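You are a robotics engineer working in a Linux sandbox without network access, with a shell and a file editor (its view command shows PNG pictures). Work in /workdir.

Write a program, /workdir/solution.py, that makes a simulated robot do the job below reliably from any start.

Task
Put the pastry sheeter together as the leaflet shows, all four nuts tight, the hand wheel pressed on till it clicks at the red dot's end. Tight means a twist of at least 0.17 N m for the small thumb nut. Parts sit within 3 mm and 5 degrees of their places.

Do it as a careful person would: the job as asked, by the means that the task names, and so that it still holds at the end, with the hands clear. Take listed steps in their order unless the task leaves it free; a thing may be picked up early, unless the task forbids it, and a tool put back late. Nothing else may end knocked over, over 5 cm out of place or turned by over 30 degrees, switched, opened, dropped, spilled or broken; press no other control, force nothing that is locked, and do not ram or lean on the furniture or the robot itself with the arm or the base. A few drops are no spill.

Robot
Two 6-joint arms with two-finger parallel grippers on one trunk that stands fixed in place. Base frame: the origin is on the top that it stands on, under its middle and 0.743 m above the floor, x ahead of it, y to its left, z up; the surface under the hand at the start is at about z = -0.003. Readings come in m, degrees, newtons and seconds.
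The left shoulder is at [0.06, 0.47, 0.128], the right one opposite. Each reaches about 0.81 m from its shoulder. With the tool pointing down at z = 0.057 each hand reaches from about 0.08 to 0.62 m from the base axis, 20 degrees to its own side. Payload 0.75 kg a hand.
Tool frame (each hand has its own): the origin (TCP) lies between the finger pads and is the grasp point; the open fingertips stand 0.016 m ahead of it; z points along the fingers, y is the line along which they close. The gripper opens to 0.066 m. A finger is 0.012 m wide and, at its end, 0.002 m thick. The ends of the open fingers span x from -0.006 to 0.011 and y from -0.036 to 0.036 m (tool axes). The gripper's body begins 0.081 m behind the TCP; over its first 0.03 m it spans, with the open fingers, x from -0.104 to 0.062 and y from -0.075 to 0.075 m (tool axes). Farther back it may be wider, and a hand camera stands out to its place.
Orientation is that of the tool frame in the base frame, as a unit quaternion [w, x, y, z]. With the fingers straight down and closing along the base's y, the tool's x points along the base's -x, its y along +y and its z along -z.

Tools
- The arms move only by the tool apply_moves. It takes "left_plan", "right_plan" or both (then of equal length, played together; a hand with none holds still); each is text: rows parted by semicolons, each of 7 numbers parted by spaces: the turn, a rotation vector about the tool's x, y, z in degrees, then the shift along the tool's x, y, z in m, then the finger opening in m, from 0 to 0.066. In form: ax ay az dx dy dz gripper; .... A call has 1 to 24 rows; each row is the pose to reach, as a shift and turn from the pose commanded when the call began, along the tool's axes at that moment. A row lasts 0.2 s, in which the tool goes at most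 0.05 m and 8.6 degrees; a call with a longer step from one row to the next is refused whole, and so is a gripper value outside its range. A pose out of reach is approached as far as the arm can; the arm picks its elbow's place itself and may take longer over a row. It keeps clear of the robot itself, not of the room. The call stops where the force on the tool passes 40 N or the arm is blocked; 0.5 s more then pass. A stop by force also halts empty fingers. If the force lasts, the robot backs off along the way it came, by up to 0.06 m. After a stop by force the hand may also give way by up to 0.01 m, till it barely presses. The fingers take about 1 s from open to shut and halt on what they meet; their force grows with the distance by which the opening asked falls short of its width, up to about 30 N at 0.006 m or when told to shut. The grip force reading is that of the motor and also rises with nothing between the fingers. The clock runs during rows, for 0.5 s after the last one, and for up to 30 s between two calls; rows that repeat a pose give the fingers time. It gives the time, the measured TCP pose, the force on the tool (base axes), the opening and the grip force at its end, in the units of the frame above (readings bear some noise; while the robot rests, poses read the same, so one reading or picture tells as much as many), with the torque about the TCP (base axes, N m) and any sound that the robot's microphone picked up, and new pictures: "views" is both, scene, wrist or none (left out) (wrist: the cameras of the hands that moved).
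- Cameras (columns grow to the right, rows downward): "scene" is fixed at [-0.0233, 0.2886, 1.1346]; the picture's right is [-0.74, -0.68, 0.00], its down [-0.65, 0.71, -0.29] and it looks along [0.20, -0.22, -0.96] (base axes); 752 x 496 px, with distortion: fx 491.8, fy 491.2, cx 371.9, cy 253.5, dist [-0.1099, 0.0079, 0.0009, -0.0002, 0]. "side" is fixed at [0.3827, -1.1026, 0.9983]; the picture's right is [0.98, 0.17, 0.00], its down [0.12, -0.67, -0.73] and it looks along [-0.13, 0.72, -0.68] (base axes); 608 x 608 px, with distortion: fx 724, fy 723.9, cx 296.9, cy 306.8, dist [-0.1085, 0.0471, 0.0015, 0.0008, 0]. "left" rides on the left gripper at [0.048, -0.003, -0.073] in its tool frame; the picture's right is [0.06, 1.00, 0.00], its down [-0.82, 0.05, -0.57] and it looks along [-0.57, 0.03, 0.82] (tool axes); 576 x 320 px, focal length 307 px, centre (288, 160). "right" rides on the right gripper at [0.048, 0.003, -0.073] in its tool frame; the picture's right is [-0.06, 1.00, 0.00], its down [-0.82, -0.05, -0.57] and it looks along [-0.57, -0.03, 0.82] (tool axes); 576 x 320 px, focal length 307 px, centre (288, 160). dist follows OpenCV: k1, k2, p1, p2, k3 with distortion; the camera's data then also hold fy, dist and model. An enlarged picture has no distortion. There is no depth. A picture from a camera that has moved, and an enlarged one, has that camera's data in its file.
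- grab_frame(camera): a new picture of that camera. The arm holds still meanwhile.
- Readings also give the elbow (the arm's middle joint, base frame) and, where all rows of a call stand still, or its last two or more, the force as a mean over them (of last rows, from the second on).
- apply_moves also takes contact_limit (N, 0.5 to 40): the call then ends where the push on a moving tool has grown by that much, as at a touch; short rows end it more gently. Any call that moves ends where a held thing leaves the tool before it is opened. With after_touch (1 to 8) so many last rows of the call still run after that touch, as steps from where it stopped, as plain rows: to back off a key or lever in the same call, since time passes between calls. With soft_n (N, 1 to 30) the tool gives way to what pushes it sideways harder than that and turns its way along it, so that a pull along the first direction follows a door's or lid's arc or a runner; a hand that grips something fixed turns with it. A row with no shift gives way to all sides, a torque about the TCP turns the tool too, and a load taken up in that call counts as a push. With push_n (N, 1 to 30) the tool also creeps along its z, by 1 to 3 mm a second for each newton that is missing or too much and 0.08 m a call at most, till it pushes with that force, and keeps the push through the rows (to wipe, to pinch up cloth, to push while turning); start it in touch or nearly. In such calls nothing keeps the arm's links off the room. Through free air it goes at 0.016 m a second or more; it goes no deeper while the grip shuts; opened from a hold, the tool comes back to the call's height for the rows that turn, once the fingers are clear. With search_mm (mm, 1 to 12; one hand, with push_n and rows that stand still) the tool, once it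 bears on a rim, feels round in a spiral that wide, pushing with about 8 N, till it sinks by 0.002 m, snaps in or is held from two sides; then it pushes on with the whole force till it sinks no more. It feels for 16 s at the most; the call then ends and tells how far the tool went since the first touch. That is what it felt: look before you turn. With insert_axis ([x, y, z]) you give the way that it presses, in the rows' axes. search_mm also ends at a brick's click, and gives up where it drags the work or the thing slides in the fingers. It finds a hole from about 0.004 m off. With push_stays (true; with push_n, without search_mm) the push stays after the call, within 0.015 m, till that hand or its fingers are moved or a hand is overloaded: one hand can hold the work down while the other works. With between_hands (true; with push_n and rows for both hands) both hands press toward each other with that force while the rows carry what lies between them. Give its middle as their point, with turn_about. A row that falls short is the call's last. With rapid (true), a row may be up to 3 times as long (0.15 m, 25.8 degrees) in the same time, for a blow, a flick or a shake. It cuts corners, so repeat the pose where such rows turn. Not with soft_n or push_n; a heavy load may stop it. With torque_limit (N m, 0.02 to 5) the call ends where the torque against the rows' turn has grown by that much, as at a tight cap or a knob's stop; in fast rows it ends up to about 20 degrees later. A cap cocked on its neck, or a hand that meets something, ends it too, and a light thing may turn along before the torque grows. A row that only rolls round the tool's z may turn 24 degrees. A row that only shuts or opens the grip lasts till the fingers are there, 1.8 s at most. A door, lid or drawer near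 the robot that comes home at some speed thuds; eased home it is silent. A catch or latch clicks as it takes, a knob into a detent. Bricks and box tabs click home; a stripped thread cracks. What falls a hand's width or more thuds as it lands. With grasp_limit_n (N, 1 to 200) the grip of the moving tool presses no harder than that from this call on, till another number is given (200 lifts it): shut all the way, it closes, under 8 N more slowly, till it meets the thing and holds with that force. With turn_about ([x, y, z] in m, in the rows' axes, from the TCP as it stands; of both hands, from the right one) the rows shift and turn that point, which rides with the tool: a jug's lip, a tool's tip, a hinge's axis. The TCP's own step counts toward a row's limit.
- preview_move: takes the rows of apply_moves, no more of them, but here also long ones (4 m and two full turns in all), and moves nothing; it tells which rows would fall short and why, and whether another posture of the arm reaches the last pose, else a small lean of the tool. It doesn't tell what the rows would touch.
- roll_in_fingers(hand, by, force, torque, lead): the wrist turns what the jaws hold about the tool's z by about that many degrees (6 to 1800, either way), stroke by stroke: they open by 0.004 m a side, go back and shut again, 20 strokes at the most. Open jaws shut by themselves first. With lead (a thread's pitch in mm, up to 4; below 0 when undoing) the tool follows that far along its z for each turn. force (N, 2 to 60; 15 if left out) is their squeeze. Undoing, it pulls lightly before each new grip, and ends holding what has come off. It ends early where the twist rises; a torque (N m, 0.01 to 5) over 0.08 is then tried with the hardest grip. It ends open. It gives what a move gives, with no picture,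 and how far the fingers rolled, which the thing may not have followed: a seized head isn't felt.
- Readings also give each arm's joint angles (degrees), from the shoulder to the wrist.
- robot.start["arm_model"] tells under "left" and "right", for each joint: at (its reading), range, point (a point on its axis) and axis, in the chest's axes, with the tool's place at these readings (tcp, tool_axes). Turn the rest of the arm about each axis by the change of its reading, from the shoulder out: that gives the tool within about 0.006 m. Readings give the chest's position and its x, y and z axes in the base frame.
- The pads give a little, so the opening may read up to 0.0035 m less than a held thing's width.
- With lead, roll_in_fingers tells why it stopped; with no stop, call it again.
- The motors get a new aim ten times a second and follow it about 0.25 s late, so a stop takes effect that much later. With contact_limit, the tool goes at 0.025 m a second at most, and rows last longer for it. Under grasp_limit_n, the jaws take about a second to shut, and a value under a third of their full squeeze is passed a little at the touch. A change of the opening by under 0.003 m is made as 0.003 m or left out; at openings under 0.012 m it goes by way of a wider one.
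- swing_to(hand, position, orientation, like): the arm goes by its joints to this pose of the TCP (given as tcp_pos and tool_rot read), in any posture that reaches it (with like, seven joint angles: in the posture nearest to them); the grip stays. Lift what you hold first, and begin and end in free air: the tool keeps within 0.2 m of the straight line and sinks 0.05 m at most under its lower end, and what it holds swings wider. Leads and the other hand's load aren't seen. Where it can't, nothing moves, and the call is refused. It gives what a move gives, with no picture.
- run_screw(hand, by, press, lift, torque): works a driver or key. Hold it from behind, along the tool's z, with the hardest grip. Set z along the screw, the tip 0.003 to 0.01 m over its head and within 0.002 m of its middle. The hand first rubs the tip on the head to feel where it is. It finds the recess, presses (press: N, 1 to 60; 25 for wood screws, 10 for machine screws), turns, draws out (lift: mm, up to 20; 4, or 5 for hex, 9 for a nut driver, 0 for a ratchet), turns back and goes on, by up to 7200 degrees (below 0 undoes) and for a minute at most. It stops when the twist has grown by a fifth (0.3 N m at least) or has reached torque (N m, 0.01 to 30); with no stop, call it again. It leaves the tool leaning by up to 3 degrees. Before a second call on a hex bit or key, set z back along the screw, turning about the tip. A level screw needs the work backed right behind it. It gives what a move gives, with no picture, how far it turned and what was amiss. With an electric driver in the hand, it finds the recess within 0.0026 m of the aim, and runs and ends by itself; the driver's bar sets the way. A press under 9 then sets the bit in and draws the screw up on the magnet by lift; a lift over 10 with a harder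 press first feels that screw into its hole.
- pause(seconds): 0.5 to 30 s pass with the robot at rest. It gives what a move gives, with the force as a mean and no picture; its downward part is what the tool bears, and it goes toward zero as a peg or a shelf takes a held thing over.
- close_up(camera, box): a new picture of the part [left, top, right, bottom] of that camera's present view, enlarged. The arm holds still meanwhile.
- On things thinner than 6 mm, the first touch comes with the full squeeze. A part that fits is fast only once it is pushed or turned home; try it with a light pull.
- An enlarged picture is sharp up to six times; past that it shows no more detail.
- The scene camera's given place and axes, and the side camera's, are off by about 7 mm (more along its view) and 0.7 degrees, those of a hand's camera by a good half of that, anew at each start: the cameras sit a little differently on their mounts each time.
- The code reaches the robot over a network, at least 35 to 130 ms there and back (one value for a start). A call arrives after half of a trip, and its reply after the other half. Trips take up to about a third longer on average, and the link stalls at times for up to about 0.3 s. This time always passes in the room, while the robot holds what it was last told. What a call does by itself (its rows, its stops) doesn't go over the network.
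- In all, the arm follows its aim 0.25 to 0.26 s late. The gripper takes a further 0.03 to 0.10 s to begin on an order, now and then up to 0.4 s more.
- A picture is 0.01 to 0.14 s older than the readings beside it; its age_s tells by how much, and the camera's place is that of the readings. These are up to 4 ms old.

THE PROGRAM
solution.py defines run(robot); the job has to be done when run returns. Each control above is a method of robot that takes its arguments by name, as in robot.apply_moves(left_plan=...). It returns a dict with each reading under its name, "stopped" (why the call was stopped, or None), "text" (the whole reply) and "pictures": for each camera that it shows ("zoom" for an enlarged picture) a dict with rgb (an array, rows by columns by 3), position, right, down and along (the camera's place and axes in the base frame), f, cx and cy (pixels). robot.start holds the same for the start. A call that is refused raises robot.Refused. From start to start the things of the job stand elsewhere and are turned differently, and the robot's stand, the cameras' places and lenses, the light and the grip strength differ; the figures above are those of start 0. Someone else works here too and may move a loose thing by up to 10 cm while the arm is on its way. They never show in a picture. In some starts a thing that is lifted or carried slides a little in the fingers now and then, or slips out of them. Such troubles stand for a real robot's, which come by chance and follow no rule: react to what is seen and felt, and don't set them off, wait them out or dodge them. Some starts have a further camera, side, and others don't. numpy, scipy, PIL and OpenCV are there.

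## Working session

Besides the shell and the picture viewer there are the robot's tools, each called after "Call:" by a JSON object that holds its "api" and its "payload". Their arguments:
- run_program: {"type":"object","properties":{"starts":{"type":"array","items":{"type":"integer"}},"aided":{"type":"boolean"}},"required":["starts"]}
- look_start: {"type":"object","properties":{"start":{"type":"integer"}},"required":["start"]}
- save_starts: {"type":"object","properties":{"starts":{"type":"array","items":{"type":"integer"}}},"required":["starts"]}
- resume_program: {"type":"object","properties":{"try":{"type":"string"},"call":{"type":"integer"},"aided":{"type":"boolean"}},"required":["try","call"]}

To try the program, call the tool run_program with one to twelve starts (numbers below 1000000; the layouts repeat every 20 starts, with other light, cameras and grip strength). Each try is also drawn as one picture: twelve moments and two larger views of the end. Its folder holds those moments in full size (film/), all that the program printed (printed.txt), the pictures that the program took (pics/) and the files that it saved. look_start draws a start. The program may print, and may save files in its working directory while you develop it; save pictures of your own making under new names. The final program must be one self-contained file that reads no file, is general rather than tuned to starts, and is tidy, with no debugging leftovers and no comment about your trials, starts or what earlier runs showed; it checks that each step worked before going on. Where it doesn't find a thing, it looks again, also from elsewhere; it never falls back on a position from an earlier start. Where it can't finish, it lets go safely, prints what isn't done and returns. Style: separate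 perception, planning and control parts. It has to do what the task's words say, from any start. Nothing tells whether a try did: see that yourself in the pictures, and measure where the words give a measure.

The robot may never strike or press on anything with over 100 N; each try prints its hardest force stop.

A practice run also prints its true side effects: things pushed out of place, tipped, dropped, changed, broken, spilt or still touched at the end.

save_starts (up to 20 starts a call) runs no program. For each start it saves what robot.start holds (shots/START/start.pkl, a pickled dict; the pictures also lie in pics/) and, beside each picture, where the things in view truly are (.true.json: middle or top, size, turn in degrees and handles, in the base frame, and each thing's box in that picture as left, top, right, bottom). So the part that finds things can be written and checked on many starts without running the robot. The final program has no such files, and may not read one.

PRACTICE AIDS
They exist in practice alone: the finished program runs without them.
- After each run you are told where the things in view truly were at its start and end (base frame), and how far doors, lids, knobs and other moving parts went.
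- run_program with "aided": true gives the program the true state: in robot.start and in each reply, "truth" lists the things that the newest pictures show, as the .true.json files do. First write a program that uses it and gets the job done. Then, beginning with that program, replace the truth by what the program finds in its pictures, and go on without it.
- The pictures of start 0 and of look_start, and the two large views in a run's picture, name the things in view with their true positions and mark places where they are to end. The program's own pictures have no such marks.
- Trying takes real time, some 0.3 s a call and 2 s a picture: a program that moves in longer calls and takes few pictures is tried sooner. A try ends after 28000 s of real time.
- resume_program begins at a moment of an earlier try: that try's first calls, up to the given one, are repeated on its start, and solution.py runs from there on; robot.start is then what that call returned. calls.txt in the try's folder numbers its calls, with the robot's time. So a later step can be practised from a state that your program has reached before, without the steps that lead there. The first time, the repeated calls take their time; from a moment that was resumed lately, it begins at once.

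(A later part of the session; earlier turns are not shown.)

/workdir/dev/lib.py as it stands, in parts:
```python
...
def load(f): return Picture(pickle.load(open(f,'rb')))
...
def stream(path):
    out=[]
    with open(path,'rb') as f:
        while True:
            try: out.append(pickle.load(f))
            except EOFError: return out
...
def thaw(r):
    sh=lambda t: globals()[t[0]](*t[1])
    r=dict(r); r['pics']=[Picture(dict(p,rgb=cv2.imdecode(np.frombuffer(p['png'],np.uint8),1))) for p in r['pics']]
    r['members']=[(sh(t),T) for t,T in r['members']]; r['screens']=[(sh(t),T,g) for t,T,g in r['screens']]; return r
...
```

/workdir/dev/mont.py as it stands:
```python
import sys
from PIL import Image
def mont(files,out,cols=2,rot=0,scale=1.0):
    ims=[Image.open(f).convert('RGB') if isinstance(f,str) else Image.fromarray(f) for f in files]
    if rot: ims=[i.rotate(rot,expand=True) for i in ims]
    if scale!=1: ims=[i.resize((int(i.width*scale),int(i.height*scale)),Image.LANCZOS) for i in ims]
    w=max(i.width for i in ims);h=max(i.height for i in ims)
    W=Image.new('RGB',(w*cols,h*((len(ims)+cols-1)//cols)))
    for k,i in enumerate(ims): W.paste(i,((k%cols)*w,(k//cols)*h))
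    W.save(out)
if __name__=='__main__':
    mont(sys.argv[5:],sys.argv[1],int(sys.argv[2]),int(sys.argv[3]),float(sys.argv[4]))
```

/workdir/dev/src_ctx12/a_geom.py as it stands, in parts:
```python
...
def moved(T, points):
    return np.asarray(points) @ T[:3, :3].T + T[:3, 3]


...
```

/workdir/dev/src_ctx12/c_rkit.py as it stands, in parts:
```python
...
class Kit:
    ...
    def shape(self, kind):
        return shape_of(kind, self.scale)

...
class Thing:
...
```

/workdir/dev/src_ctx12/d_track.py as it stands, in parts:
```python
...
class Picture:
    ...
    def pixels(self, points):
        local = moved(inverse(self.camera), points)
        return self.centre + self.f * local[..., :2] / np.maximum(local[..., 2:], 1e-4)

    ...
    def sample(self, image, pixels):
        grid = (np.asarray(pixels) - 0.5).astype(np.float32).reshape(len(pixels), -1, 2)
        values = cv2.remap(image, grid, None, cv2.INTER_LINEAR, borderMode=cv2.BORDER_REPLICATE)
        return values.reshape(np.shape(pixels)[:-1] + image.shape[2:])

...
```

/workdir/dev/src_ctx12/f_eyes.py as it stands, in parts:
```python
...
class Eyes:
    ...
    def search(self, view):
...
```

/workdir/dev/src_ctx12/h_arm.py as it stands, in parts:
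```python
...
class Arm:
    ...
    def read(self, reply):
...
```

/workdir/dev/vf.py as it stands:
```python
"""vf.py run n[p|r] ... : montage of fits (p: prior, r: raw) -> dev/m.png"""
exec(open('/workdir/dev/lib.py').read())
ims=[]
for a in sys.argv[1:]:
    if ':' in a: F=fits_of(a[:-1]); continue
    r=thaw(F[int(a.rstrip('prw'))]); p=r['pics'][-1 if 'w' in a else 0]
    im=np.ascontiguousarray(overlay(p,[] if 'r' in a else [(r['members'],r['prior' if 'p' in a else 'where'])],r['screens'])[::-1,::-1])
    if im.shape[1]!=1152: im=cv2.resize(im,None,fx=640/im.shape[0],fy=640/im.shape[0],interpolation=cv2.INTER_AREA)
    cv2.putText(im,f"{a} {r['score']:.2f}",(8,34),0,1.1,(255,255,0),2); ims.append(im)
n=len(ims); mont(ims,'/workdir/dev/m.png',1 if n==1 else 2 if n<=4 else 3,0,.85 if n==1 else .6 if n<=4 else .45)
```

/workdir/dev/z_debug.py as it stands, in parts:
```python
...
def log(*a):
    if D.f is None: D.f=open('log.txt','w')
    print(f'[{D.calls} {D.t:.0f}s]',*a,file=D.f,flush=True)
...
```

```bash
cd /workdir && awk -F'[][ ]' '$2>=445 && $2<=552' runs/064_start82/log.txt | grep -v "frame s=" | cut -c1-130 | head -90; sed -n '/def faces_of\|def recognise/,/def identify/p' src/f_eyes.py | head -5
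```

```text
[445 584s] CHECKPOINT 445 2 brass bearing MB 448
[445 584s] PLAN pick up: brass bearing right lean 23 drop 0 span 0 at [ 0.02 -0.09 -0.  ] 1.4s
[450 602s]    fit#349 brass bearing s=0.63/0.67 n=210 st=1.3 [-0.   -0.16 -0.02  2.25 -0.72 -1.42]
[452 603s]    fit#350 brass bearing s=0.63/0.67 n=222 st=1.3 [-0.08  0.07 -0.13  2.1  -0.84 -1.49]
[454 605s]    fit#351 brass bearing s=0.67/0.68 n=244 st=1.2 [-0.06 -0.18 -0.23  2.34 -0.68 -1.31]
[456 606s]    fit#352 brass bearing s=0.69/0.71 n=258 st=1.2 [-0.04 -0.01 -0.02  2.16 -0.47 -1.34]
[459 609s]    fit#353 brass bearing s=0.66/0.73 n=222 st=0.8 [-0.83 -0.91  0.31  0.27 -0.23  0.19]
[459 609s]  PICKED brass bearing w=17.4/17.7 off [-0.7 -0.8 -0.6  0.3  0.  -0.9]
[459 609s] PLAN set down: brass bearing right lean 23 drop 0 span 0 at [ 0.05  0.14 -0.  ] 1.0s
[462 622s]    fit#354 brass bearing s=0.70/0.71 n=230 st=0.5 [ 1.35  0.38  0.18 -0.09  0.1   0.3 ]
[466 629s] PLAN pick up: brass bearing left lean 0 drop 0 span 0 at [ 0.05  0.14 -0.  ] 0.4s
[471 641s]    fit#355 brass bearing s=0.49/0.47 n=232 st=0.6 [ 0.15  0.08 -0.06 -1.06 -1.39 -0.1 ]
[473 642s]    fit#356 brass bearing s=0.53/0.54 n=248 st=0.7 [ 0.24 -0.   -0.04 -1.3  -1.45 -0.05]
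[475 644s]    fit#357 brass bearing s=0.56/0.59 n=263 st=0.7 [ 0.14  0.08 -0.07 -1.08 -1.62 -0.29]
[477 646s]    fit#358 brass bearing s=0.58/0.62 n=266 st=0.8 [ 0.24  0.07  0.12 -1.17 -1.43 -0.39]
[479 647s]    fit#359 brass bearing s=0.57/0.59 n=273 st=0.7 [ 0.16  0.07  0.01 -1.15 -1.53 -0.35]
[482 650s]    fit#360 brass bearing s=0.57/0.59 n=230 st=0.4 [ 0.03 -0.09  0.3   0.07 -0.22 -0.66]
[482 650s]  PICKED brass bearing w=17.4/17.7 off [-0.1  0.  -0.3 -0.1  0.   0.7]
[482 650s] PLAN seat: brass bearing left lean 0 drop 1 span 0 at [-0.08  0.    0.03] 0.1s
[483 652s]    > apply_moves stopped in row 4 (left hand): the held thing left the tool; the commanded pose is now the measured one
[483 652s] SETBACK the brass bearing has slipped out of the fingers
[495 667s]    fit#363 brass bearing s=0.45/0.42 n=333 st=0.4 [ 0.01  0.09 -0.   -0.21 -0.09 -0.56]
[495 667s]    fit#364 brass bearing s=0.26/0.29 n=278 st=0.9 [ 0.05 -0.44  0.13 -0.86 -0.02  0.45]
[495 667s]    fit#365 brass bearing s=0.22/0.12 n=276 st=0.7 [ 0.33  3.28  0.1  -0.26 -0.24 -0.1 ]
[495 667s]    fit#366 brass bearing s=0.55/0.56 n=259 st=0.4 [-0.03 -0.08  0.01 -0.26  0.14  0.58]
[495 667s]    fit#367 brass bearing s=0.55/0.56 n=259 st=0.4 [-0.03 -0.08  0.56 -0.32  0.18  0.58]
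[498 671s]    fit#368 brass bearing s=0.58/0.59 n=277 st=0.8 [ 0.09  0.05 -0.09  1.31 -0.46 -0.55]
[498 671s]    fit#369 brass bearing s=0.30/0.22 n=194 st=2.9 [-0.26 -0.45  0.07 -1.84 -4.97  1.05]
[498 671s]    fit#370 brass bearing s=0.39/0.54 n=200 st=3.6 [-0.91  0.44  0.39 -5.88  1.4  -2.25]
[498 671s]    fit#371 brass bearing s=0.57/0.63 n=202 st=0.9 [0.07 0.03 0.07 1.3  0.57 0.83]
[498 671s]    fit#372 brass bearing s=0.57/0.63 n=202 st=0.9 [0.07 0.03 0.07 1.3  0.58 0.83]
[498 671s]  IDENT brass bearing [ 83. 148.] face 0 [ 84. 149.] T[ 1.1 -2.3 -0.4  1.1]
[498 671s] PLAN pick up: brass bearing left lean 8 drop 0 span 0 at [ 0.08  0.15 -0.  ] 0.6s
[501 675s]    fit#373 brass bearing s=0.49/0.55 n=228 st=0.2 [ 0.06  0.    0.21  0.31  0.26 -0.18]
[503 676s]    fit#374 brass bearing s=0.49/0.55 n=246 st=0.2 [ 0.06  0.07  0.05  0.21  0.21 -0.2 ]
[505 678s]    fit#375 brass bearing s=0.52/0.50 n=261 st=0.3 [ 0.15  0.08  0.1   0.16  0.24 -0.07]
[507 680s]    fit#376 brass bearing s=0.53/0.48 n=262 st=0.3 [ 0.05  0.01  0.37 -0.15  0.26 -0.32]
[510 683s]    fit#377 brass bearing s=0.57/0.44 n=224 st=0.2 [-0.25  0.01  0.23  0.04 -0.25  0.22]
[510 683s]  PICKED brass bearing w=17.4/17.7 off [-0.  -0.5 -0.2 -0.8  0.  -0.5]
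[510 683s] PLAN seat: brass bearing left lean 8 drop 4 span 0 at [-0.08  0.    0.03] 0.1s
[513 689s]    fit#378 brass bearing s=0.54/0.34 n=220 st=0.1 [ 0.44  0.03  0.07  0.03  0.18 -0.01]
[517 696s]  WATCH from [   5. -223.  312.]
[519 696s]    fit#381 brass bearing s=0.62/0.32 n=219 st=0.9 [-0.35 -0.1   0.32 -0.06  0.68  0.35]
[519 696s]    fit#382 brass bearing s=0.53/0.37 n=225 st=0.5 [ 0.08 -0.02 -0.1  -0.   -0.23 -0.35]
[519 696s]    fit#383 brass bearing s=0.53/0.35 n=223 st=0.1 [-0.04 -0.01  0.07  0.03  0.    0.01]
[519 696s]    fit#384 brass bearing s=0.62/0.30 n=220 st=0.8 [-0.31 -0.07  0.31 -0.04  0.65  0.37]
[519 696s]    fit#385 brass bearing s=0.63/0.31 n=219 st=0.5 [-0.52 -0.05  0.47 -0.    0.53  0.43]
[522 698s]    fit#387 brass bearing s=0.61/0.29 n=214 st=0.4 [-0.1   0.08  0.15 -0.09  0.38 -0.12]
[522 698s]    fit#388 brass bearing s=0.56/0.41 n=224 st=0.6 [ 0.1  -0.06 -0.15  0.01 -0.29 -0.42]
[522 698s]    fit#389 brass bearing s=0.56/0.43 n=224 st=0.3 [ 0.18 -0.18  0.12  0.08 -0.25 -0.42]
[522 698s]    fit#390 brass bearing s=0.60/0.29 n=215 st=0.7 [-0.21  0.    0.22 -0.13  0.68  0.09]
[522 698s]    fit#391 brass bearing s=0.62/0.30 n=214 st=0.4 [-0.21 -0.09  0.41 -0.04  0.41 -0.17]
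[522 698s]   z=124 err [-0.2 -0.1 -0.1  0.7 -0.3 -0.2] F [ 2 -3  0] slip [-0.3 -0.5 -1. ] T[-0.7 -0.7  0.5  0.1]
[525 701s]    fit#393 brass bearing s=0.63/0.27 n=211 st=0.4 [-0.09  0.03 -0.   -0.23  0.72 -0.35]
[525 701s]    fit#394 brass bearing s=0.50/0.34 n=225 st=0.4 [-0.   -0.05 -0.03  0.   -0.16 -0.11]
[525 701s]    fit#395 brass bearing s=0.50/0.33 n=222 st=0.2 [-0.22 -0.12  0.25  0.05 -0.23 -0.11]
[525 701s]    fit#396 brass bearing s=0.63/0.27 n=212 st=0.5 [ 0.05  0.04  0.09 -0.2   0.89 -0.27]
[525 701s]    fit#397 brass bearing s=0.63/0.27 n=212 st=0.4 [-0.16 -0.11  0.3  -0.18  0.78 -0.41]
[525 701s]   z=107 err [-0.  -0.  -0.3  0.4  0.2 -0.2] F [1 0 1] slip [-0.4 -0.5 -1. ] T[-0.5 -1.2  0.1  0.3]
[528 703s]    fit#399 brass bearing s=0.58/0.23 n=208 st=0.4 [-0.03 -0.01 -0.05 -0.23  0.62 -0.26]
[528 703s]    fit#400 brass bearing s=0.49/0.36 n=225 st=0.5 [-0.02 -0.02  0.01  0.01 -0.25 -0.24]
[528 703s]    fit#401 brass bearing s=0.48/0.34 n=223 st=0.3 [-0.27 -0.1   0.31  0.06 -0.36 -0.29]
[528 703s]    fit#402 brass bearing s=0.59/0.24 n=207 st=0.5 [ 0.12 -0.08  0.01 -0.21  0.9  -0.05]
[528 703s]    fit#403 brass bearing s=0.59/0.24 n=207 st=0.4 [-0.04 -0.21  0.25 -0.2   0.74 -0.37]
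[528 703s]   z=101 err [-0.1  0.  -0.2 -0.3 -0.5 -0.4] F [0 0 1] slip [-0.4 -0.4 -1.1] T[-0.7 -0.5 -0.   0.2]
[531 705s]    fit#405 brass bearing s=0.58/0.26 n=169 st=0.3 [-0.04  0.07  0.02 -0.08  0.26  0.05]
[531 705s]    fit#406 brass bearing s=0.47/0.17 n=204 st=0.3 [ 0.01 -0.01  0.04 -0.01 -0.13 -0.09]
[531 705s]    fit#407 brass bearing s=0.47/0.17 n=204 st=0.3 [-0.18 -0.07  0.36  0.03 -0.23 -0.14]
[531 705s]    fit#408 brass bearing s=0.57/0.27 n=169 st=0.4 [ 0.03  0.12  0.05 -0.05  0.38  0.19]
[531 705s]    fit#409 brass bearing s=0.56/0.26 n=170 st=0.3 [-0.16  0.14  0.38 -0.03  0.17  0.1 ]
[531 705s]   z=94 err [ 0.1  0.   0.1  0.4  0.4 -0.8] F [0 0 0] slip [-0.4 -0.4 -1.1] T[-0.4 -0.4  0.3 -0.1]
[534 707s]    fit#411 brass bearing s=0.51/0.23 n=85 st=0.6 [ 0.11  0.29 -0.01 -0.08  0.17  0.07]
[534 707s]    fit#412 brass bearing s=0.43/0.16 n=134 st=0.4 [-0.01  0.03  0.13  0.   -0.1  -0.09]
[534 707s]    fit#413 brass bearing s=0.42/0.16 n=134 st=0.4 [-0.18  0.11  0.51  0.02 -0.18 -0.13]
[534 707s]    fit#414 brass bearing s=0.50/0.19 n=85 st=0.6 [ 0.23  0.49 -0.05 -0.01  0.02  0.44]
[534 707s]    fit#415 brass bearing s=0.50/0.20 n=84 st=0.6 [ 0.17  0.64  0.35 -0.05  0.02  0.23]
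[534 707s]   z=78 err [ 0.   0.3 -0.3 -0.3 -0.1  0.4] F [0 0 0] slip [-0.3 -0.4 -1.2] T[-0.8 -0.9 -0.1  0.3]
[537 710s]    fit#417 brass bearing s=0.52/0.50 n=33 st=0.4 [-0.05  0.06 -0.01 -0.25  0.48 -0.66]
[537 710s]    fit#418 brass bearing s=0.39/0.24 n=47 st=0.6 [ 0.05  0.02 -0.12 -0.    0.02 -0.16]
[537 710s]    fit#419 brass bearing s=0.44/0.41 n=50 st=0.7 [ 1.5   0.33 -0.09  0.04  1.2   0.91]
[537 710s]    fit#420 brass bearing s=0.49/0.38 n=36 st=0.9 [-0.83 -0.03  0.23 -0.38 -0.25 -1.63]
[537 710s]    fit#421 brass bearing s=0.53/0.50 n=34 st=0.5 [-0.51  0.42  0.44 -0.09 -0.12 -0.14]
[537 710s]   z=64 err [-0.1  0.3 -0.2 -0.4 -0.   0.4] F [ 0 -1  1] slip [-0.3 -0.4 -1.1] T[-0.6 -1.   0.5  0.2]
[540 712s]    fit#423 brass bearing s=0.37/0.37 n=17 st=2.1 [-0.13  0.03 -0.42 -0.2   0.12  1.46]
[540 712s]    fit#424 brass bearing s=0.00/0.00 n=0 st=0.0 [0. 0. 0. 0. 0. 0.]
[540 712s]    fit#425 brass bearing s=0.00/0.00 n=0 st=0.0 [0. 0. 0. 0. 0. 0.]
[540 712s]    fit#426 brass bearing s=0.31/0.33 n=21 st=0.7 [ 1.91 -0.24  0.37  0.11  0.91  0.91]
[540 712s]    fit#427 brass bearing s=0.35/0.38 n=20 st=0.7 [2.87 0.26 0.19 0.1  0.91 1.  ]
[540 712s]    fit#428 brass bearing s=0.00/0.00 n=0 st=0.0 [0. 0. 0. 0. 0. 0.]
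[540 712s]    fit#429 brass bearing s=0.35/0.40 n=19 st=0.5 [ 1.46  0.4   0.29 -0.1   0.24  0.04]
    def recognise(self, arms, thing):
        """The same for a part on the table, which may lie on any of its faces. One view will do
        for a part that plainly lies as usual; else two must agree."""
        merits, certainties, best = {}, {}, None
        for count, arm in enumerate(arms):
```

```bash
cd /workdir && sed -n '1,/^class Watch/p' src/f_eyes.py
```

```text
FRAME_SEEN = 0.33   # the least score of a true fit of the frame in a hand's camera


def turning_step(shape):
    return 360 / round(shape.radius / (0.65 * MM) + 2)


def lying_doubt(thing, millimetres):
    """The covariance of a thing on the table whose place is known this well."""
    degrees = min(7, 0.7 * millimetres * MM / thing.shape.radius / DEG)
    if thing.propped:
        tilt = 1.5 * millimetres
        return carried(inverse(thing.where) @ shift(thing.middle), spread((tilt, tilt, degrees), millimetres))
    doubt = carried(pose(thing.where[:3, :3].T), spread((0.7, 0.7, degrees), (millimetres, millimetres, 1.5)))
    return doubt + spread({"wheel": (8, 4, 0), "guard": (3, 0, 0)}.get(thing.kind, 0), 0)


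def propped_up(picture, thing, screens):
    """The same thing as it would be if it rested on what is next to it."""
    sight = picture.camera[:3, 3] - thing.middle
    other = replace(thing, where=shift(7 * MM * sight / sight[2]) @ thing.where, doubt=3.0, propped=True)
    other.where = locate([picture], [(thing.shape, SAME)], other.where, lying_doubt(other, 6), screens, count=6).where
    return other


def upside_down(thing):
    return replace(thing, where=thing.where @ turn(EX, 180, thing.shape.middle))


def face_of(thing):
    part = PARTS[thing.kind]
    return int(np.argmax([max((face @ twin)[2, :3] @ thing.where[2, :3] for twin in part.twins) for face in part.faces]))


def certainty(fit, picture, shape, screens):
    """From 0 to 1: is the thing that a model has been fitted to truly of that kind?"""
    return (fit.score + fit.closure) / 2 * colour_agreement(picture, hues(picture), shape, fit.where, screens)


def tell_rollers_apart(picture, white, steel, screens):
    """Gives the white roller the place of the brighter one; tells whether the difference is plain."""
    shades = [main_shade(picture, hues(picture), white.shape, roller.where, screens) for roller in (white, steel)]
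    contrast = shades[0][0] - shades[1][0] if all(shades) else 0
    if contrast < 0:
        white.where, steel.where = steel.where, white.where
    return abs(contrast) > 0.1


def shows_hollow(picture, pan):
    """The pan has the same outline either way up, but only its inside shows creases."""
    xs, ys = (np.arange(5 * MM - half, half - 5 * MM, 0.5 * MM) for half in pan.shape.high[:2])
    points = pan.top + xs[:, None, None] * pan.where[:3, 0] + ys[:, None] * pan.where[:3, 1]
    shades = np.log(picture.sample(picture.tones, picture.pixels(points))[..., 0] + 10)
    return any(np.abs(np.median(rows[4:] - 2 * rows[2:-2] + rows[:-4], 1)).max() > 0.055 for rows in (shades, shades.T))


def shows_collar(picture, nut):
    """The face that a nut's knurled body turns upward is blank round the hole, unless it has the collar."""
    ring = np.linspace(0.5, 0.85, 9)[:, None] * np.exp(1j * DEG * np.arange(0, 360, 6)) * nut.shape.high[0]
    height = nut.shape.high[2] * (0.25 if face_of(nut) else 1)
    points = moved(nut.where, np.dstack([ring.real, ring.imag, np.full(ring.shape, height)]))
    shades = np.log(picture.sample(picture.tones, picture.pixels(points))[..., 0] + 10)
    return np.quantile(np.ptp(shades, axis=0), 0.7) > 0.12


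def right_way_up(picture, thing):
    """Turns over a thing whose outline has been fitted the wrong way up."""
    upright, is_flat = thing.where[2, 2] > 0, abs(thing.where[2, 2]) > 0.9
    is_mistaken = (thing.kind == "pan" and shows_hollow(picture, thing) != upright
                   or thing.kind == "nut" and is_flat and shows_collar(picture, thing) == upright)
    return upside_down(thing) if is_mistaken else thing


class Eyes:
    """Keeps the world up to date from the fixed cameras and those of the hands."""
    TABLE = (-0.14, 0.9), (-0.62, 0.62)

    def __init__(self, robot, world, arms):
        self.robot, self.world, self.arms = robot, world, arms
        self.corrections = {name: SAME for name in ("scene", "side") if name in robot.start["pictures"]}

    def whole(self, name, camera=None):
        return Picture(self.robot.grab_frame(camera=name)["pictures"][name], camera)

    def enlarged(self, name, wide, low, high):
        size = wide.size * np.clip(((high - low) / wide.size).max(), 0.17, 0.999)
        low = np.clip((low + high - size) / 2, 0, wide.size - size - 0.01)
        reply = self.robot.close_up(camera=name, box=np.r_[low, low + size].tolist())
        return Picture(reply["pictures"]["zoom"], wide.camera)

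    def hand_picture(self, arm):
        return self.whole(arm.hand, arm.tool @ arm.mount)

    def close_to(self, arm, wide, points, margin):
        pixels = wide.pixels(points)
        return self.enlarged(arm.hand, wide, pixels.min(0) - margin, pixels.max(0) + margin)

    def overview(self, name="scene"):
        """A search of the table as a fixed camera sees it, the robot itself ruled out."""
        wide = self.whole(name)
        wide.camera = self.corrections[name] @ wide.told
        pictures = [wide]
        for corner in itertools.product((0, 0.32, 0.64), repeat=2):
            grid = wide.size * (corner + np.array(list(itertools.product(np.linspace(0, 0.36, 6), repeat=2))))
            if (np.abs(wide.on_level(grid, 0)[:, :2] - (0.31, 0)) < (0.41, 0.58)).all(1).any():
                pictures.append(self.enlarged(name, wide, grid[0], grid[-1]))
        return self.search(plan_view(pictures, *self.TABLE, self.world.level))

    def survey(self, arm, point):
        """The same for the table round a point, as a hand's camera sees it."""
        return self.search(plan_view([self.hand_picture(arm)], *(point[:2, None] + (-0.17, 0.17)), self.world.level))

    def search(self, view):
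        search = Search(view, self.world.level)
        for shape, where, _ in fixtures():
            search.rule_out(shape, where)
        for arm in self.arms.values():
            search.rule_out(arm_shape(arm.hand, arm.joints, 30), SAME)
            search.rule_out(hand_at(arm.width), arm.tool)
        return search

    def find_frame(self):
        """Finds the leaflet and the frame, and from that the kit's size, roughly."""
        world = self.world
        for name in 2 * list(self.corrections):
            search = self.overview(name)
            score, size, where = search.find_with_size("leaflet", spun([turn(EZ, -15)], 1.5, 30))
            if score > 0.15:
                world.leaflet = Thing("leaflet", shape_of("leaflet", size), where, 10)
                search.rule_out(world.leaflet.shape, where)
            score, size, where = search.find_with_size("frame", spun([SAME], 5, 180))
            if score > 0.2:
                world.kit = Kit(size)
                world.frame = Thing("frame", world.kit.shape("frame"), where)
                return search.view
        raise Setback("the frame is nowhere to be seen")

    def true_up(self, name, search):
        """Corrects a fixed camera's pose by the frame, whose place the hands have measured."""
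        where = self.world.frame.where
        doubt = carried(inverse(where) @ search.view.camera, spread(0.6, 6))
        fit = locate([search.view], self.world.assembly(), where, doubt)
        if fit.score > 0.2:
            self.corrections[name] = where @ inverse(fit.where)

    def is_gone(self, search, thing):
        """Whether a thing's place is in plain view without the thing."""
        fit = fit_edges([search.view], [(thing.shape, SAME)], thing.where, lying_doubt(thing, 3), reaches=(6, 4, 2))
        covered = silhouette(search.view, thing.shape, thing.where) > 0
        return (covered.any() and search.taken[covered].mean() < 0.2
                and fit.closure * colour_agreement(search.view, search.shades, thing.shape, fit.where) < 0.1)

    def on_stand(self, search, kind):
        """Finds a stand together with the parts that it bears; the stand comes last."""
        kit = self.world.kit
        places = {name: kit.sized(T) for name, T in STANDS[kind].items() if self.world.missing(name)} | {kind: SAME}
        first = next(iter(places.values()))
        members = [(kit.shape(name), inverse(first) @ T) for name, T in places.items()]
        for fit in search.find(members, spun([first], turning_step(members[0][0])))[:2]:
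            if fit.score > 0.2:
                where = search.grounded(fit.where @ inverse(first), SAME)
                yield [Thing(name, kit.shape(name), where @ T) for name, T in places.items()]

    def on_table(self, search, kind, faces, count):
        """Things that may be of this kind and lie on one of these faces, the likeliest first."""
        kit, found = self.world.kit, []
        shape = kit.shape(kind)
        for face in faces:
            lie = kit.lie(kind, face)
            span = 360 / sum(angle_between((lie @ twin)[2, :3], lie[2, :3]) < 1 for twin in kit.twins(kind))
            found += [(fit.score, Thing(kind, shape, search.grounded(fit.where, lie)))
                      for fit in search.find([(shape, SAME)], spun([lie], turning_step(shape), span), count)]
        return [thing for score, thing in sorted(found, key=lambda entry: -entry[0]) if score > 0.2]

    def lies_near(self, pictures, kind, point, screens):
        """For each of its faces, the likeliest way for a part to lie on it near a point."""
        level, half = self.world.level, self.world.kit.shape(kind).radius + 0.035
        search = Search(plan_view(pictures, *(point[:2, None] + (-half, half)), level, half / 170), level)
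        for shape, where, _ in screens:
            search.rule_out(shape, where)
        return [thing for face in PARTS[kind].faces for thing in self.on_table(search, kind, [face], 0)[:1]]

    def candidates(self, search, kind, any_face, tried):
        """Groups of things that may hold a missing part of this kind, the likeliest first.

        The places that have been tried are left out, and new ones added."""
        world = self.world
        stand = next((name for name, parts in STANDS.items() if kind in parts), None)
        if stand and not any(thing.kind == stand for thing in world.stands):
            yield from self.on_stand(search, stand)
        for thing in self.on_table(search, kind, PARTS[kind].faces[:None if any_face else 1], world.missing(kind)):
            is_new = all(np.linalg.norm(thing.middle - place) > 0.015 + 0.4 * thing.shape.radius for place in tried)
            if is_new and world.has_room_for(thing, 12 * MM):
                tried.append(thing.middle)
                yield [thing]

    def screens(self, picture, arm, but):
        other = arm.other
        screens = [(hand_at(other.width), other.tool, 3 * MM)] + fingers_in(picture, arm)
        if other.held not in (but, None):
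            screens.append((other.held.shape, other.tool @ other.hold, 3 * MM))
        return screens + [(shape, where, 0.0) for shape, where, _ in self.world.bodies(but)]

    def pictures_of(self, arm, things):
        wide = self.hand_picture(arm)
        margin = 0.025 * wide.f / gap(wide.camera, things[0].where)[0]
        close = self.close_to(arm, wide, np.vstack([moved(t.where, t.shape.points) for t in things]), margin)
        return wide, close, self.screens(wide, arm, things[0])

    def identify(self, arms, things):
        """Checks that a stand and its parts are about where they are thought to be, and
        gives them at their true poses. Each of the arms looks from another side."""
        first = things[0]
        for arm in arms:
            wide, close, screens = self.pictures_of(arm, things)
            members = [(thing.shape, inverse(first.where) @ thing.where) for thing in things]
            fit = locate([close], members, first.where, lying_doubt(first, 9), screens, count=6)
            if certainty(fit, wide, first.shape, screens) < 0.3:
                continue
            correction = levelled(fit.where, first.where) @ inverse(first.where)
            for thing in things:
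                thing.where, thing.doubt = correction @ thing.where, 2.0
            if things[1].kind == "steel roller" and not tell_rollers_apart(wide, *things[:2], screens):
                continue
            for thing in things[:-1]:
                around = screens + [(other.shape, other.where, 0.0) for other in things if other is not thing]
                thing.where = locate([close], [(thing.shape, SAME)], thing.where, lying_doubt(thing, 2), around).where
                if thing.kind == "steel roller":
                    self.is_turned_round(close, thing, thing.where, around)
            return things
        return []

    def recognise(self, arms, thing):
        """The same for a part on the table, which may lie on any of its faces. One view will do
        for a part that plainly lies as usual; else two must agree."""
        merits, certainties, best = {}, {}, None
        for count, arm in enumerate(arms):
            wide, close, screens = self.pictures_of(arm, [thing])
            if not best or max(certainties[best]) < 0.2:
                options = self.lies_near([wide, close], thing.kind, thing.middle, screens) + [replace(thing)]
                options += [propped_up(close, option, screens) for option in options
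                            if self.world.room_round(option) < 6 * MM]
                merits = {option: 0.04 * (face_of(option) == 0) for option in options}
                certainties = {option: [] for option in options}
            for option in merits:
                fit = locate([close], [(option.shape, SAME)], option.where, lying_doubt(option, option.doubt), screens)
                option.where, option.doubt = fit.where if option.propped else levelled(fit.where, option.where), 2.0
                fit.score -= 0.1 * option.propped
                sure = certainty(fit, wide, option.shape, screens) * self.world.has_room_for(option, 5 * MM)
                merits[option] += 0.75 * fit.score + 0.25 * fit.closure + 0.2 * np.log(fit.count + 1) - (sure < 0.2)
                certainties[option].append(sure)
            best = max(merits, key=merits.get)
            is_plain = face_of(best) == 0 and not best.propped and min(certainties[best]) > 0.45 and all(
                merits[best] > merit + 0.12 for option, merit in merits.items() if face_of(option))
            ayes = sum(sure > 0.3 for sure in certainties[best])
            if is_plain or ayes > 1:
                return [right_way_up(close, best)]
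            if count and not ayes:
                break
        return []

    def is_turned_round(self, picture, roller, where, screens):
        """Weighs up which of the steel roller's ends is the long one, and corrects its pose."""
        kit = self.world.kit
        screens = screens + [(kit.shape("white roller"), where, -2 * MM)]
        for (side, T), (length, end) in itertools.product(zip((1, -1), HALF_TURN), ((1, "long end"), (-1, "short end"))):
            fit = fit_edges([picture], [(kit.shape(end), SAME)], where @ T, spread(0.2, 0.3), screens, reaches=(3, 2))
            roller.proof += side * length * fit.score
        if roller.proof >= 0:
            return False
        roller.where, roller.proof = roller.where @ HALF_TURN[1], -roller.proof
        return True

    def sight(self, arm, thing, last):
        """Where a loose thing is by this arm's reckoning, from close by."""
        picture = self.hand_picture(arm)
        screens = self.screens(picture, arm, thing)
        fit = locate([picture], [(thing.shape, SAME)], thing.where, lying_doubt(thing, 3), screens, last=last)
        if certainty(fit, picture, thing.shape, screens) < 0.22:
            self.world.forget(thing)
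            raise Setback(f"the {thing.kind} is not where it was")
        if thing.kind == "steel roller" and self.is_turned_round(picture, thing, fit.where, screens):
            raise Setback("the steel roller lies the other way round")
        return fit.where

    def sight_offered(self, arm, giver, last):
        """The same for what the other hand holds out, whose fingers may hide most of it."""
        picture, thing = self.hand_picture(arm), giver.held
        members = [(thing.shape, SAME), (finger_shape(round(giver.width / MM)), inverse(giver.hold))]
        fit = locate([picture], members, thing.where, spread(2, 3), fingers_in(picture, arm), last=last)
        if fit.score < 0.2:
            raise Setback(f"the {thing.kind} is not seen in the other hand")
        return fit.where

    def sight_frame(self, arm, pictures, prior, millimetres):
        """Where the frame is by this arm's reckoning."""
        screens = self.screens(pictures[0], arm, self.world.frame)
        if arm.held:
            screens.append((arm.held.shape, arm.tool @ arm.hold, 0.5 * MM))
        doubt = carried(inverse(prior) @ arm.tool, spread(0.22 * millimetres, millimetres))
        return locate(pictures, self.world.assembly(), prior, doubt, screens, count=2, most=40)


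@dataclass(eq=False)
class Belief:
    where: np.ndarray
    doubt: np.ndarray
    score: float = 0.0
    rest: np.ndarray = None     # the step that the last view put down to the camera's place
    count: int = 0              # of the edge points in that view


def seat_beliefs(place, farthest):
    """A part is taken to be in its place unless a picture speaks clearly for its having stuck on the way."""
    return [Belief(place, spread(0.7, 0.6))] + [Belief(shift(far * EZ) @ place, spread(3, 1.5), -0.12)
                                                for far in np.arange(4 * MM, farthest + 6 * MM, 5 * MM)]


@dataclass(eq=False)
class View:
    """A picture of a part, and what may hide it."""
    picture: Picture
    shape: Shape
    screens: list

    @staticmethod
    def bias(picture, where):
        return depth_doubt(picture, where, 0.01) + spread(0.4, 0.2)

    def refine(self, belief, slack=0, origin=SAME, unsure=0):
        """A belief in the light of this picture. The belief may count from an origin, whose
        error adds the covariance unsure to that of the part."""
        prior = origin @ belief.where
        doubt = belief.doubt + unsure + self.bias(self.picture, prior)
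        fit = locate([self.picture], [(self.shape, SAME)], prior, doubt, self.screens, slack=slack)
        stiffness = np.linalg.inv(doubt)
        pull, gain = stiffness @ to_step(inverse(prior) @ fit.where), belief.doubt @ stiffness
        return Belief(belief.where @ from_step(belief.doubt @ pull),
                      belief.doubt - gain @ (doubt - fit.covariance) @ gain.T,
                      belief.score + fit.score - 0.002 * fit.strain ** 2, np.dot(unsure, pull), fit.count)


class Watch:
```

```bash
cd /workdir && python3 dev/vf.py 64.82: 363 366 368 371 377 381; sed -n '/def bearing_solids\|def block_solids/,/^$/p' src/c_parts.py; sed -n 20,76p src/c_parts.py; sed -n 112,135p src/c_parts.py
```

```text
def block_solids(height, notch_above, notch_below, colour):
    xs, low, high = (-9.5, 9.5), 5.3 * notch_below, height - 5.3 * notch_above
    slope = [(2.5, low), (7.05, 0), (7.05, height), (2.5, high)]
    flank = [(7.05, 0), (11.1, 0), (12.1, 1), (12.1, height - 1), (11.1, height), (7.05, height)]
    lip = [(9.5, 0), (7.8, 0), (6.5, 2.1), (6.5, height - 2.1), (7.8, height), (9.5, height)]
    solids = [box(xs, (-2.5, 2.5), (low, high), colour, 0.2, 1.3)]
    for s in SIDES:
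        solids += [prism(xs, [(s * y, z) for y, z in outline], colour, 0.2, 1.3) for outline in (slope, flank)]
        solids += [polyhedron([(u * x, s * y, z) for x, z in lip for y in (12.1, 17.05)], colour, 0.2, 1.3)
                   for u in SIDES]
    return solids, []

                       cylinder((end * 45, s * 49, 12), (end * 45, s * 49, 26.1), 3.95, "steel", taper=2)]
    return solids + [cylinder((88, -60, 11), (88, -60, 12.6), 7.1, "red", 0.05)], []


def block_solids(height, notch_above, notch_below, colour):
    xs, low, high = (-9.5, 9.5), 5.3 * notch_below, height - 5.3 * notch_above
    slope = [(2.5, low), (7.05, 0), (7.05, height), (2.5, high)]
    flank = [(7.05, 0), (11.1, 0), (12.1, 1), (12.1, height - 1), (11.1, height), (7.05, height)]
    lip = [(9.5, 0), (7.8, 0), (6.5, 2.1), (6.5, height - 2.1), (7.8, height), (9.5, height)]
    solids = [box(xs, (-2.5, 2.5), (low, high), colour, 0.2, 1.3)]
    for s in SIDES:
        solids += [prism(xs, [(s * y, z) for y, z in outline], colour, 0.2, 1.3) for outline in (slope, flank)]
        solids += [polyhedron([(u * x, s * y, z) for x, z in lip for y in (12.1, 17.05)], colour, 0.2, 1.3)
                   for u in SIDES]
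    return solids, []


def pan_solids():
    solids = [box((-74, 74), (-23, 23), (0, 2), "steel", 0.9, 3)]
    for s in SIDES:
        solids += [box((-74, 74), (s * 21, s * 23), (2, 13), "steel", 0.8, 3),
                   box((s * 72, s * 74), (-21, 21), (2, 13), "steel", 0.8, 3)]
    for solid in solids:
        in_round_corner = (np.abs(solid.edges[:, :2]) > (70, 19)).all(1)
        solid.edges = solid.edges[~in_round_corner]
    return solids, []


def roller_solids(drive_end, colour):
    solids = [cylinder((-60, 0, 0), (60, 0, 0), 18.1, colour, 0.8, 3)]
    for s, end in ((-1, 98), (1, drive_end)):
        solids += [cylinder((s * 60, 0, 0), (s * 74.4, 0, 0), 8, "steel", taper=2.4),
                   cylinder((s * 74.4, 0, 0), (s * end, 0, 0), 5, "steel", taper=1.2)]
    return solids, []


def board_solids():
    legs = [box((s * 36, s * 54), (-21.2, 21.2), (0, 40.6), "wood", 0.5) for s in SIDES]
    return ([box((-60, 60), (-28, 28), (40.6, 50.1), "wood", 1.5, 3)] + legs,
            [circle((s * 45, 0, 0), -EZ, 4.5) for s in SIDES])


def guard_solids():
    return [box((-78, 78), (-2, 2), (0, 35.2), "red", 0.4)], []


def bar_solids():
    holes = [circle((0, s * 26, 5 + 5 * face), face * EZ, 3.72) for s in SIDES for face in SIDES]
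    return [box((-9, 9), (-39, 39), (0, 10), "steel", 0.6, 1.5)], holes


def nut_solids():
    return ([cylinder((0, 0, 4), (0, 0, 16), 11.3, "brass", 0.8, 1.5),
             cylinder((0, 0, 0), (0, 0, 4), 7, "brass")],
            [circle((0, 0, 16), EZ, 4.1), circle((0, 0, 0), -EZ, 4.1)])


    "frame": frame_solids,
    "pan": pan_solids,
    "brass bearing": lambda: block_solids(18, True, False, "brass"),
    "steel roller": lambda: roller_solids(118, "steel"),
    "long end": lambda: ([cylinder((101, 0, 0), (118, 0, 0), 5, "steel", taper=1.2)], []),
    "short end": lambda: ([cylinder((96.5, 0, 0), (98, 0, 0), 5, "steel", taper=1.2)], []),
    "blue block": lambda: block_solids(39, True, True, "blue"),
    "white roller": lambda: roller_solids(98, "white"),
    "black bearing": lambda: block_solids(24.4, False, True, "black"),
    "board": board_solids,
    "guard": guard_solids,
    "bar": bar_solids,
    "nut": nut_solids,
    "wheel": wheel_solids,
    "roller rest": roller_rest_solids,
    "guard holder": guard_holder_solids,
    "wheel stand": wheel_stand_solids,
    "leaflet": leaflet_solids,
}


@functools.lru_cache(maxsize=None)
def shape_of(kind, scale):
    return Shape(*SOLIDS[kind](), scale)
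```

View /workdir/dev/m.png

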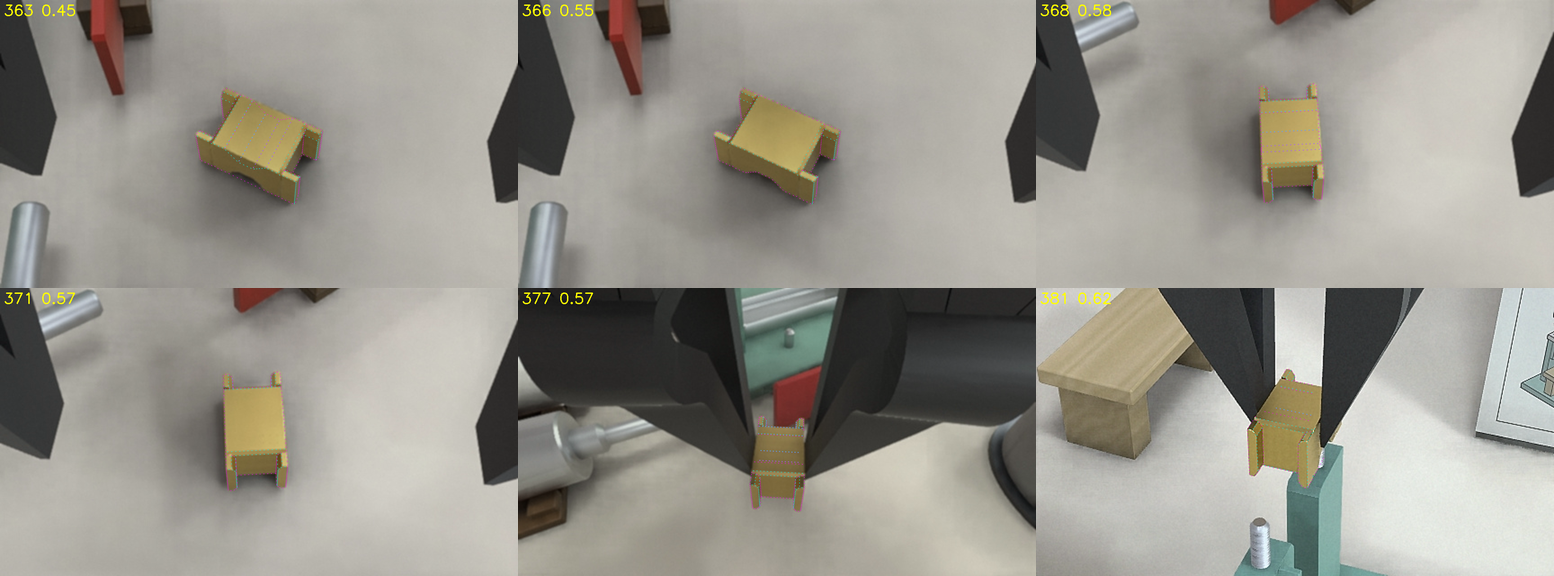

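```bash
cd /workdir && cat dev/lib.py | head -40; cat > dev/t62.py <<'E'
exec(open('/workdir/dev/lib.py').read())
import glob,re
out=[]
for d in sorted(glob.glob('/workdir/runs/05[1-8]_*')+glob.glob('/workdir/runs/064_*')):
    try: L=open(d+'/log.txt').read().split('\n')
    except: continue
    want={}
    for i,l in enumerate(L):
        m=re.search(r'IDENT (brass|black) bearing .* face (\d)',l)
        if m and m[2] in '03':
            j=i-1
            while 'IDENT' not in L[j] and 'PLAN' not in L[j] and 'SETBACK' not in L[j] and j>i-30:
                k=re.match(r'\[(\d+) .*fit#(\d+) %s bearing s=([\d.]+)'%m[1],L[j])
                if k: want[int(k[2])]=(int(k[1]),m[1],m[2],i)
                j-=1
    best={}
    for r in stream(d+'/fits.pkl'):
        if r['n'] in want:
            key=want[r['n']]; p=r['pics'][0]
            if p['png']: best.setdefault(key,[None,None])[0]=p
            if abs(r['where'][2,2])>.95 and key in best and (best[key][1] is None or r['score']>best[key][1]['score']): best[key][1]=dict(r,truth=None,pics=None)
        if want and r['n']>max(want): break
    for key,(p,r) in best.items():
        if r: out.append((d.split('/')[-1],key,dict(r,pics=[p])))
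pickle.dump(out,open('/workdir/dev/t62.pkl','wb')); print(len(out))
E
time timeout 550 python3 dev/t62.py
```

```text
import glob, pickle, json, sys, time, os
for _f in sorted(glob.glob('/workdir/src/[a-y]_*.py')):
    exec(compile(open(_f).read(), _f, 'exec'))
from PIL import Image
sys.path.insert(0,'/workdir/dev')
from mont import mont
np.set_printoptions(precision=2, suppress=True, linewidth=170)
def overlay(pic, groups, screens=(), up=2, img=None):
    im = cv2.resize(pic.rgb, None, fx=up, fy=up, interpolation=cv2.INTER_CUBIC) if img is None else img
    for members, where in groups:
        p,t,rim = visible_edges(pic, members, where, screens)
        px,n = drawn(pic, where, p, t)
        for a,b,r in zip(px,n,rim):
            d=b[::-1]*(1,-1)*0.8
            cv2.line(im, tuple(((a*up-0.5-d)*16).astype(int)), tuple(((a*up-0.5+d)*16).astype(int)), (255,0,255) if r else (0,255,255), 1, cv2.LINE_AA, 4)
    return im
def show(T): 
    s=to_step(T); return np.r_[s[:3]/DEG, s[3:]/MM]
def load(f): return Picture(pickle.load(open(f,'rb')))
def readlog(run):
    out=[]
    with open(f'/workdir/runs/{run}/log.pkl','rb') as f:
        while True:
            try: out.append(pickle.load(f))
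            except EOFError: break
    return out
def rtcp(r,h):
    q=r[h+'_tool_rot']; return pose(Rotation.from_quat([q[1],q[2],q[3],q[0]]).as_matrix(),r[h+'_tcp_pos'])
def truth(s): return json.load(open(f'/workdir/shots/{s%20}/pics/000_scene.true.json'))['things']
def true_frame(th):
    f=[t for t in th if 'frame' in t['name']][0]
    nom={'sheeter frame':499,'flour pan':207,'steel drive roller':288.3,'white upper roller':268.3,'feed board':226.1,'finger guard':195.2}
    k=sum(sum(t['size']) for t in th if t['name'] in nom)/sum(nom[t['name']] for t in th if t['name'] in nom)*1000
    return shift([*f['centre'][:2],f['foot_top_z'][0]])@turn(EZ,f['yaw']),k
I4=np.eye(4)
def refine_shape(make,params,views,free=None,iters=4,reach=4,cov=None,verbose=True,damp=0.5):
    """views: [picture, where, k, screens]; joint fit of shape params (mm) and per-view poses"""
    from scipy.spatial import cKDTree
    names=free or list(params); cov=spread(5,10) if cov is None else cov
    for it in range(iters):
317
real	0m22.471s
user	0m13.752s
sys	0m2.776s
```

```bash
cd /workdir; grep -n "def thaw" -A8 dev/lib.py; cat > dev/t63.py <<'E'
exec(open('/workdir/dev/lib.py').read())
R=[]
def profile(picture,b):
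    xs, ys = np.linspace(-0.6,0.6,15)*b.shape.high[0], np.linspace(-0.6,0.6,41)*b.shape.high[1]
    points = b.top + ys[:,None,None]*b.where[:3,1] + xs[:,None]*b.where[:3,0]
    return np.median(np.log(picture.sample(picture.tones, picture.pixels(points))[...,0]+10),1)
for d,key,r in pickle.load(open('/workdir/dev/t62.pkl','rb')):
    r=thaw(r); p=r['pics'][0]; b=Thing(key[1],r['members'][0][0],r['where'])
    if r['score']<.3: continue
    pr=profile(p,b); t=np.linspace(-1,1,41)
    res=pr-np.polyval(np.polyfit(t,pr,1),t)
    px=p.pixels(moved(b.where,b.shape.points)); c=px.mean(0); h=int(np.ptp(px,axis=0).max()*.6)
    im=cv2.resize(cv2.getRectSubPix(p.rgb,(2*h,2*h),tuple(map(float,c))),(110,110))
    if key[1]=='black': im=(255*(im/255.)**.55).astype(np.uint8)
    R.append((key[1],np.ptp(res),key[2],d[1:].replace('_start','.'),key[0],im,r['where'][2,2]))
ims=[]
for k in ('brass','black'):
    S=sorted([r for r in R if r[0]==k],key=lambda r:r[1]); print(k,len(S),np.quantile([s[1] for s in S],[0,.02,.05,.1,.25,.5,.75,.9,.95,.98,1]).round(3).tolist())
    for s in (S[:20] if k=='brass' else S[-20:]):
        im=s[5].copy(); cv2.putText(im,f'{s[1]:.3f} f{s[2]}',(2,12),0,.42,(255,0,0),1); cv2.putText(im,s[3],(2,106),0,.4,(255,0,0),1); ims.append(im)
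mont(ims,'/workdir/dev/m.png',10,0,1.3)
E
timeout 550 python3 dev/t63.py
```

```text
80:def thaw(r):
81-    sh=lambda t: globals()[t[0]](*t[1])
82-    r=dict(r); r['pics']=[Picture(dict(p,rgb=cv2.imdecode(np.frombuffer(p['png'],np.uint8),1))) for p in r['pics']]
83-    r['members']=[(sh(t),T) for t,T in r['members']]; r['screens']=[(sh(t),T,g) for t,T,g in r['screens']]; return r
84-def fits_of(run):
85-    R=stream(rundir(run)+'/fits.pkl'); K={}
86-    for r in R:
87-        for p in r['pics']:
88-            if 'key' in p: p['png']=K.setdefault(p['key'],p['png'])
brass 163 [0.019, 0.211, 0.284, 0.34, 0.402, 0.531, 0.655, 0.789, 0.81, 0.931, 1.11]
black 154 [0.008, 0.01, 0.01, 0.013, 0.016, 0.021, 0.026, 0.03, 0.034, 0.038, 0.057]
```

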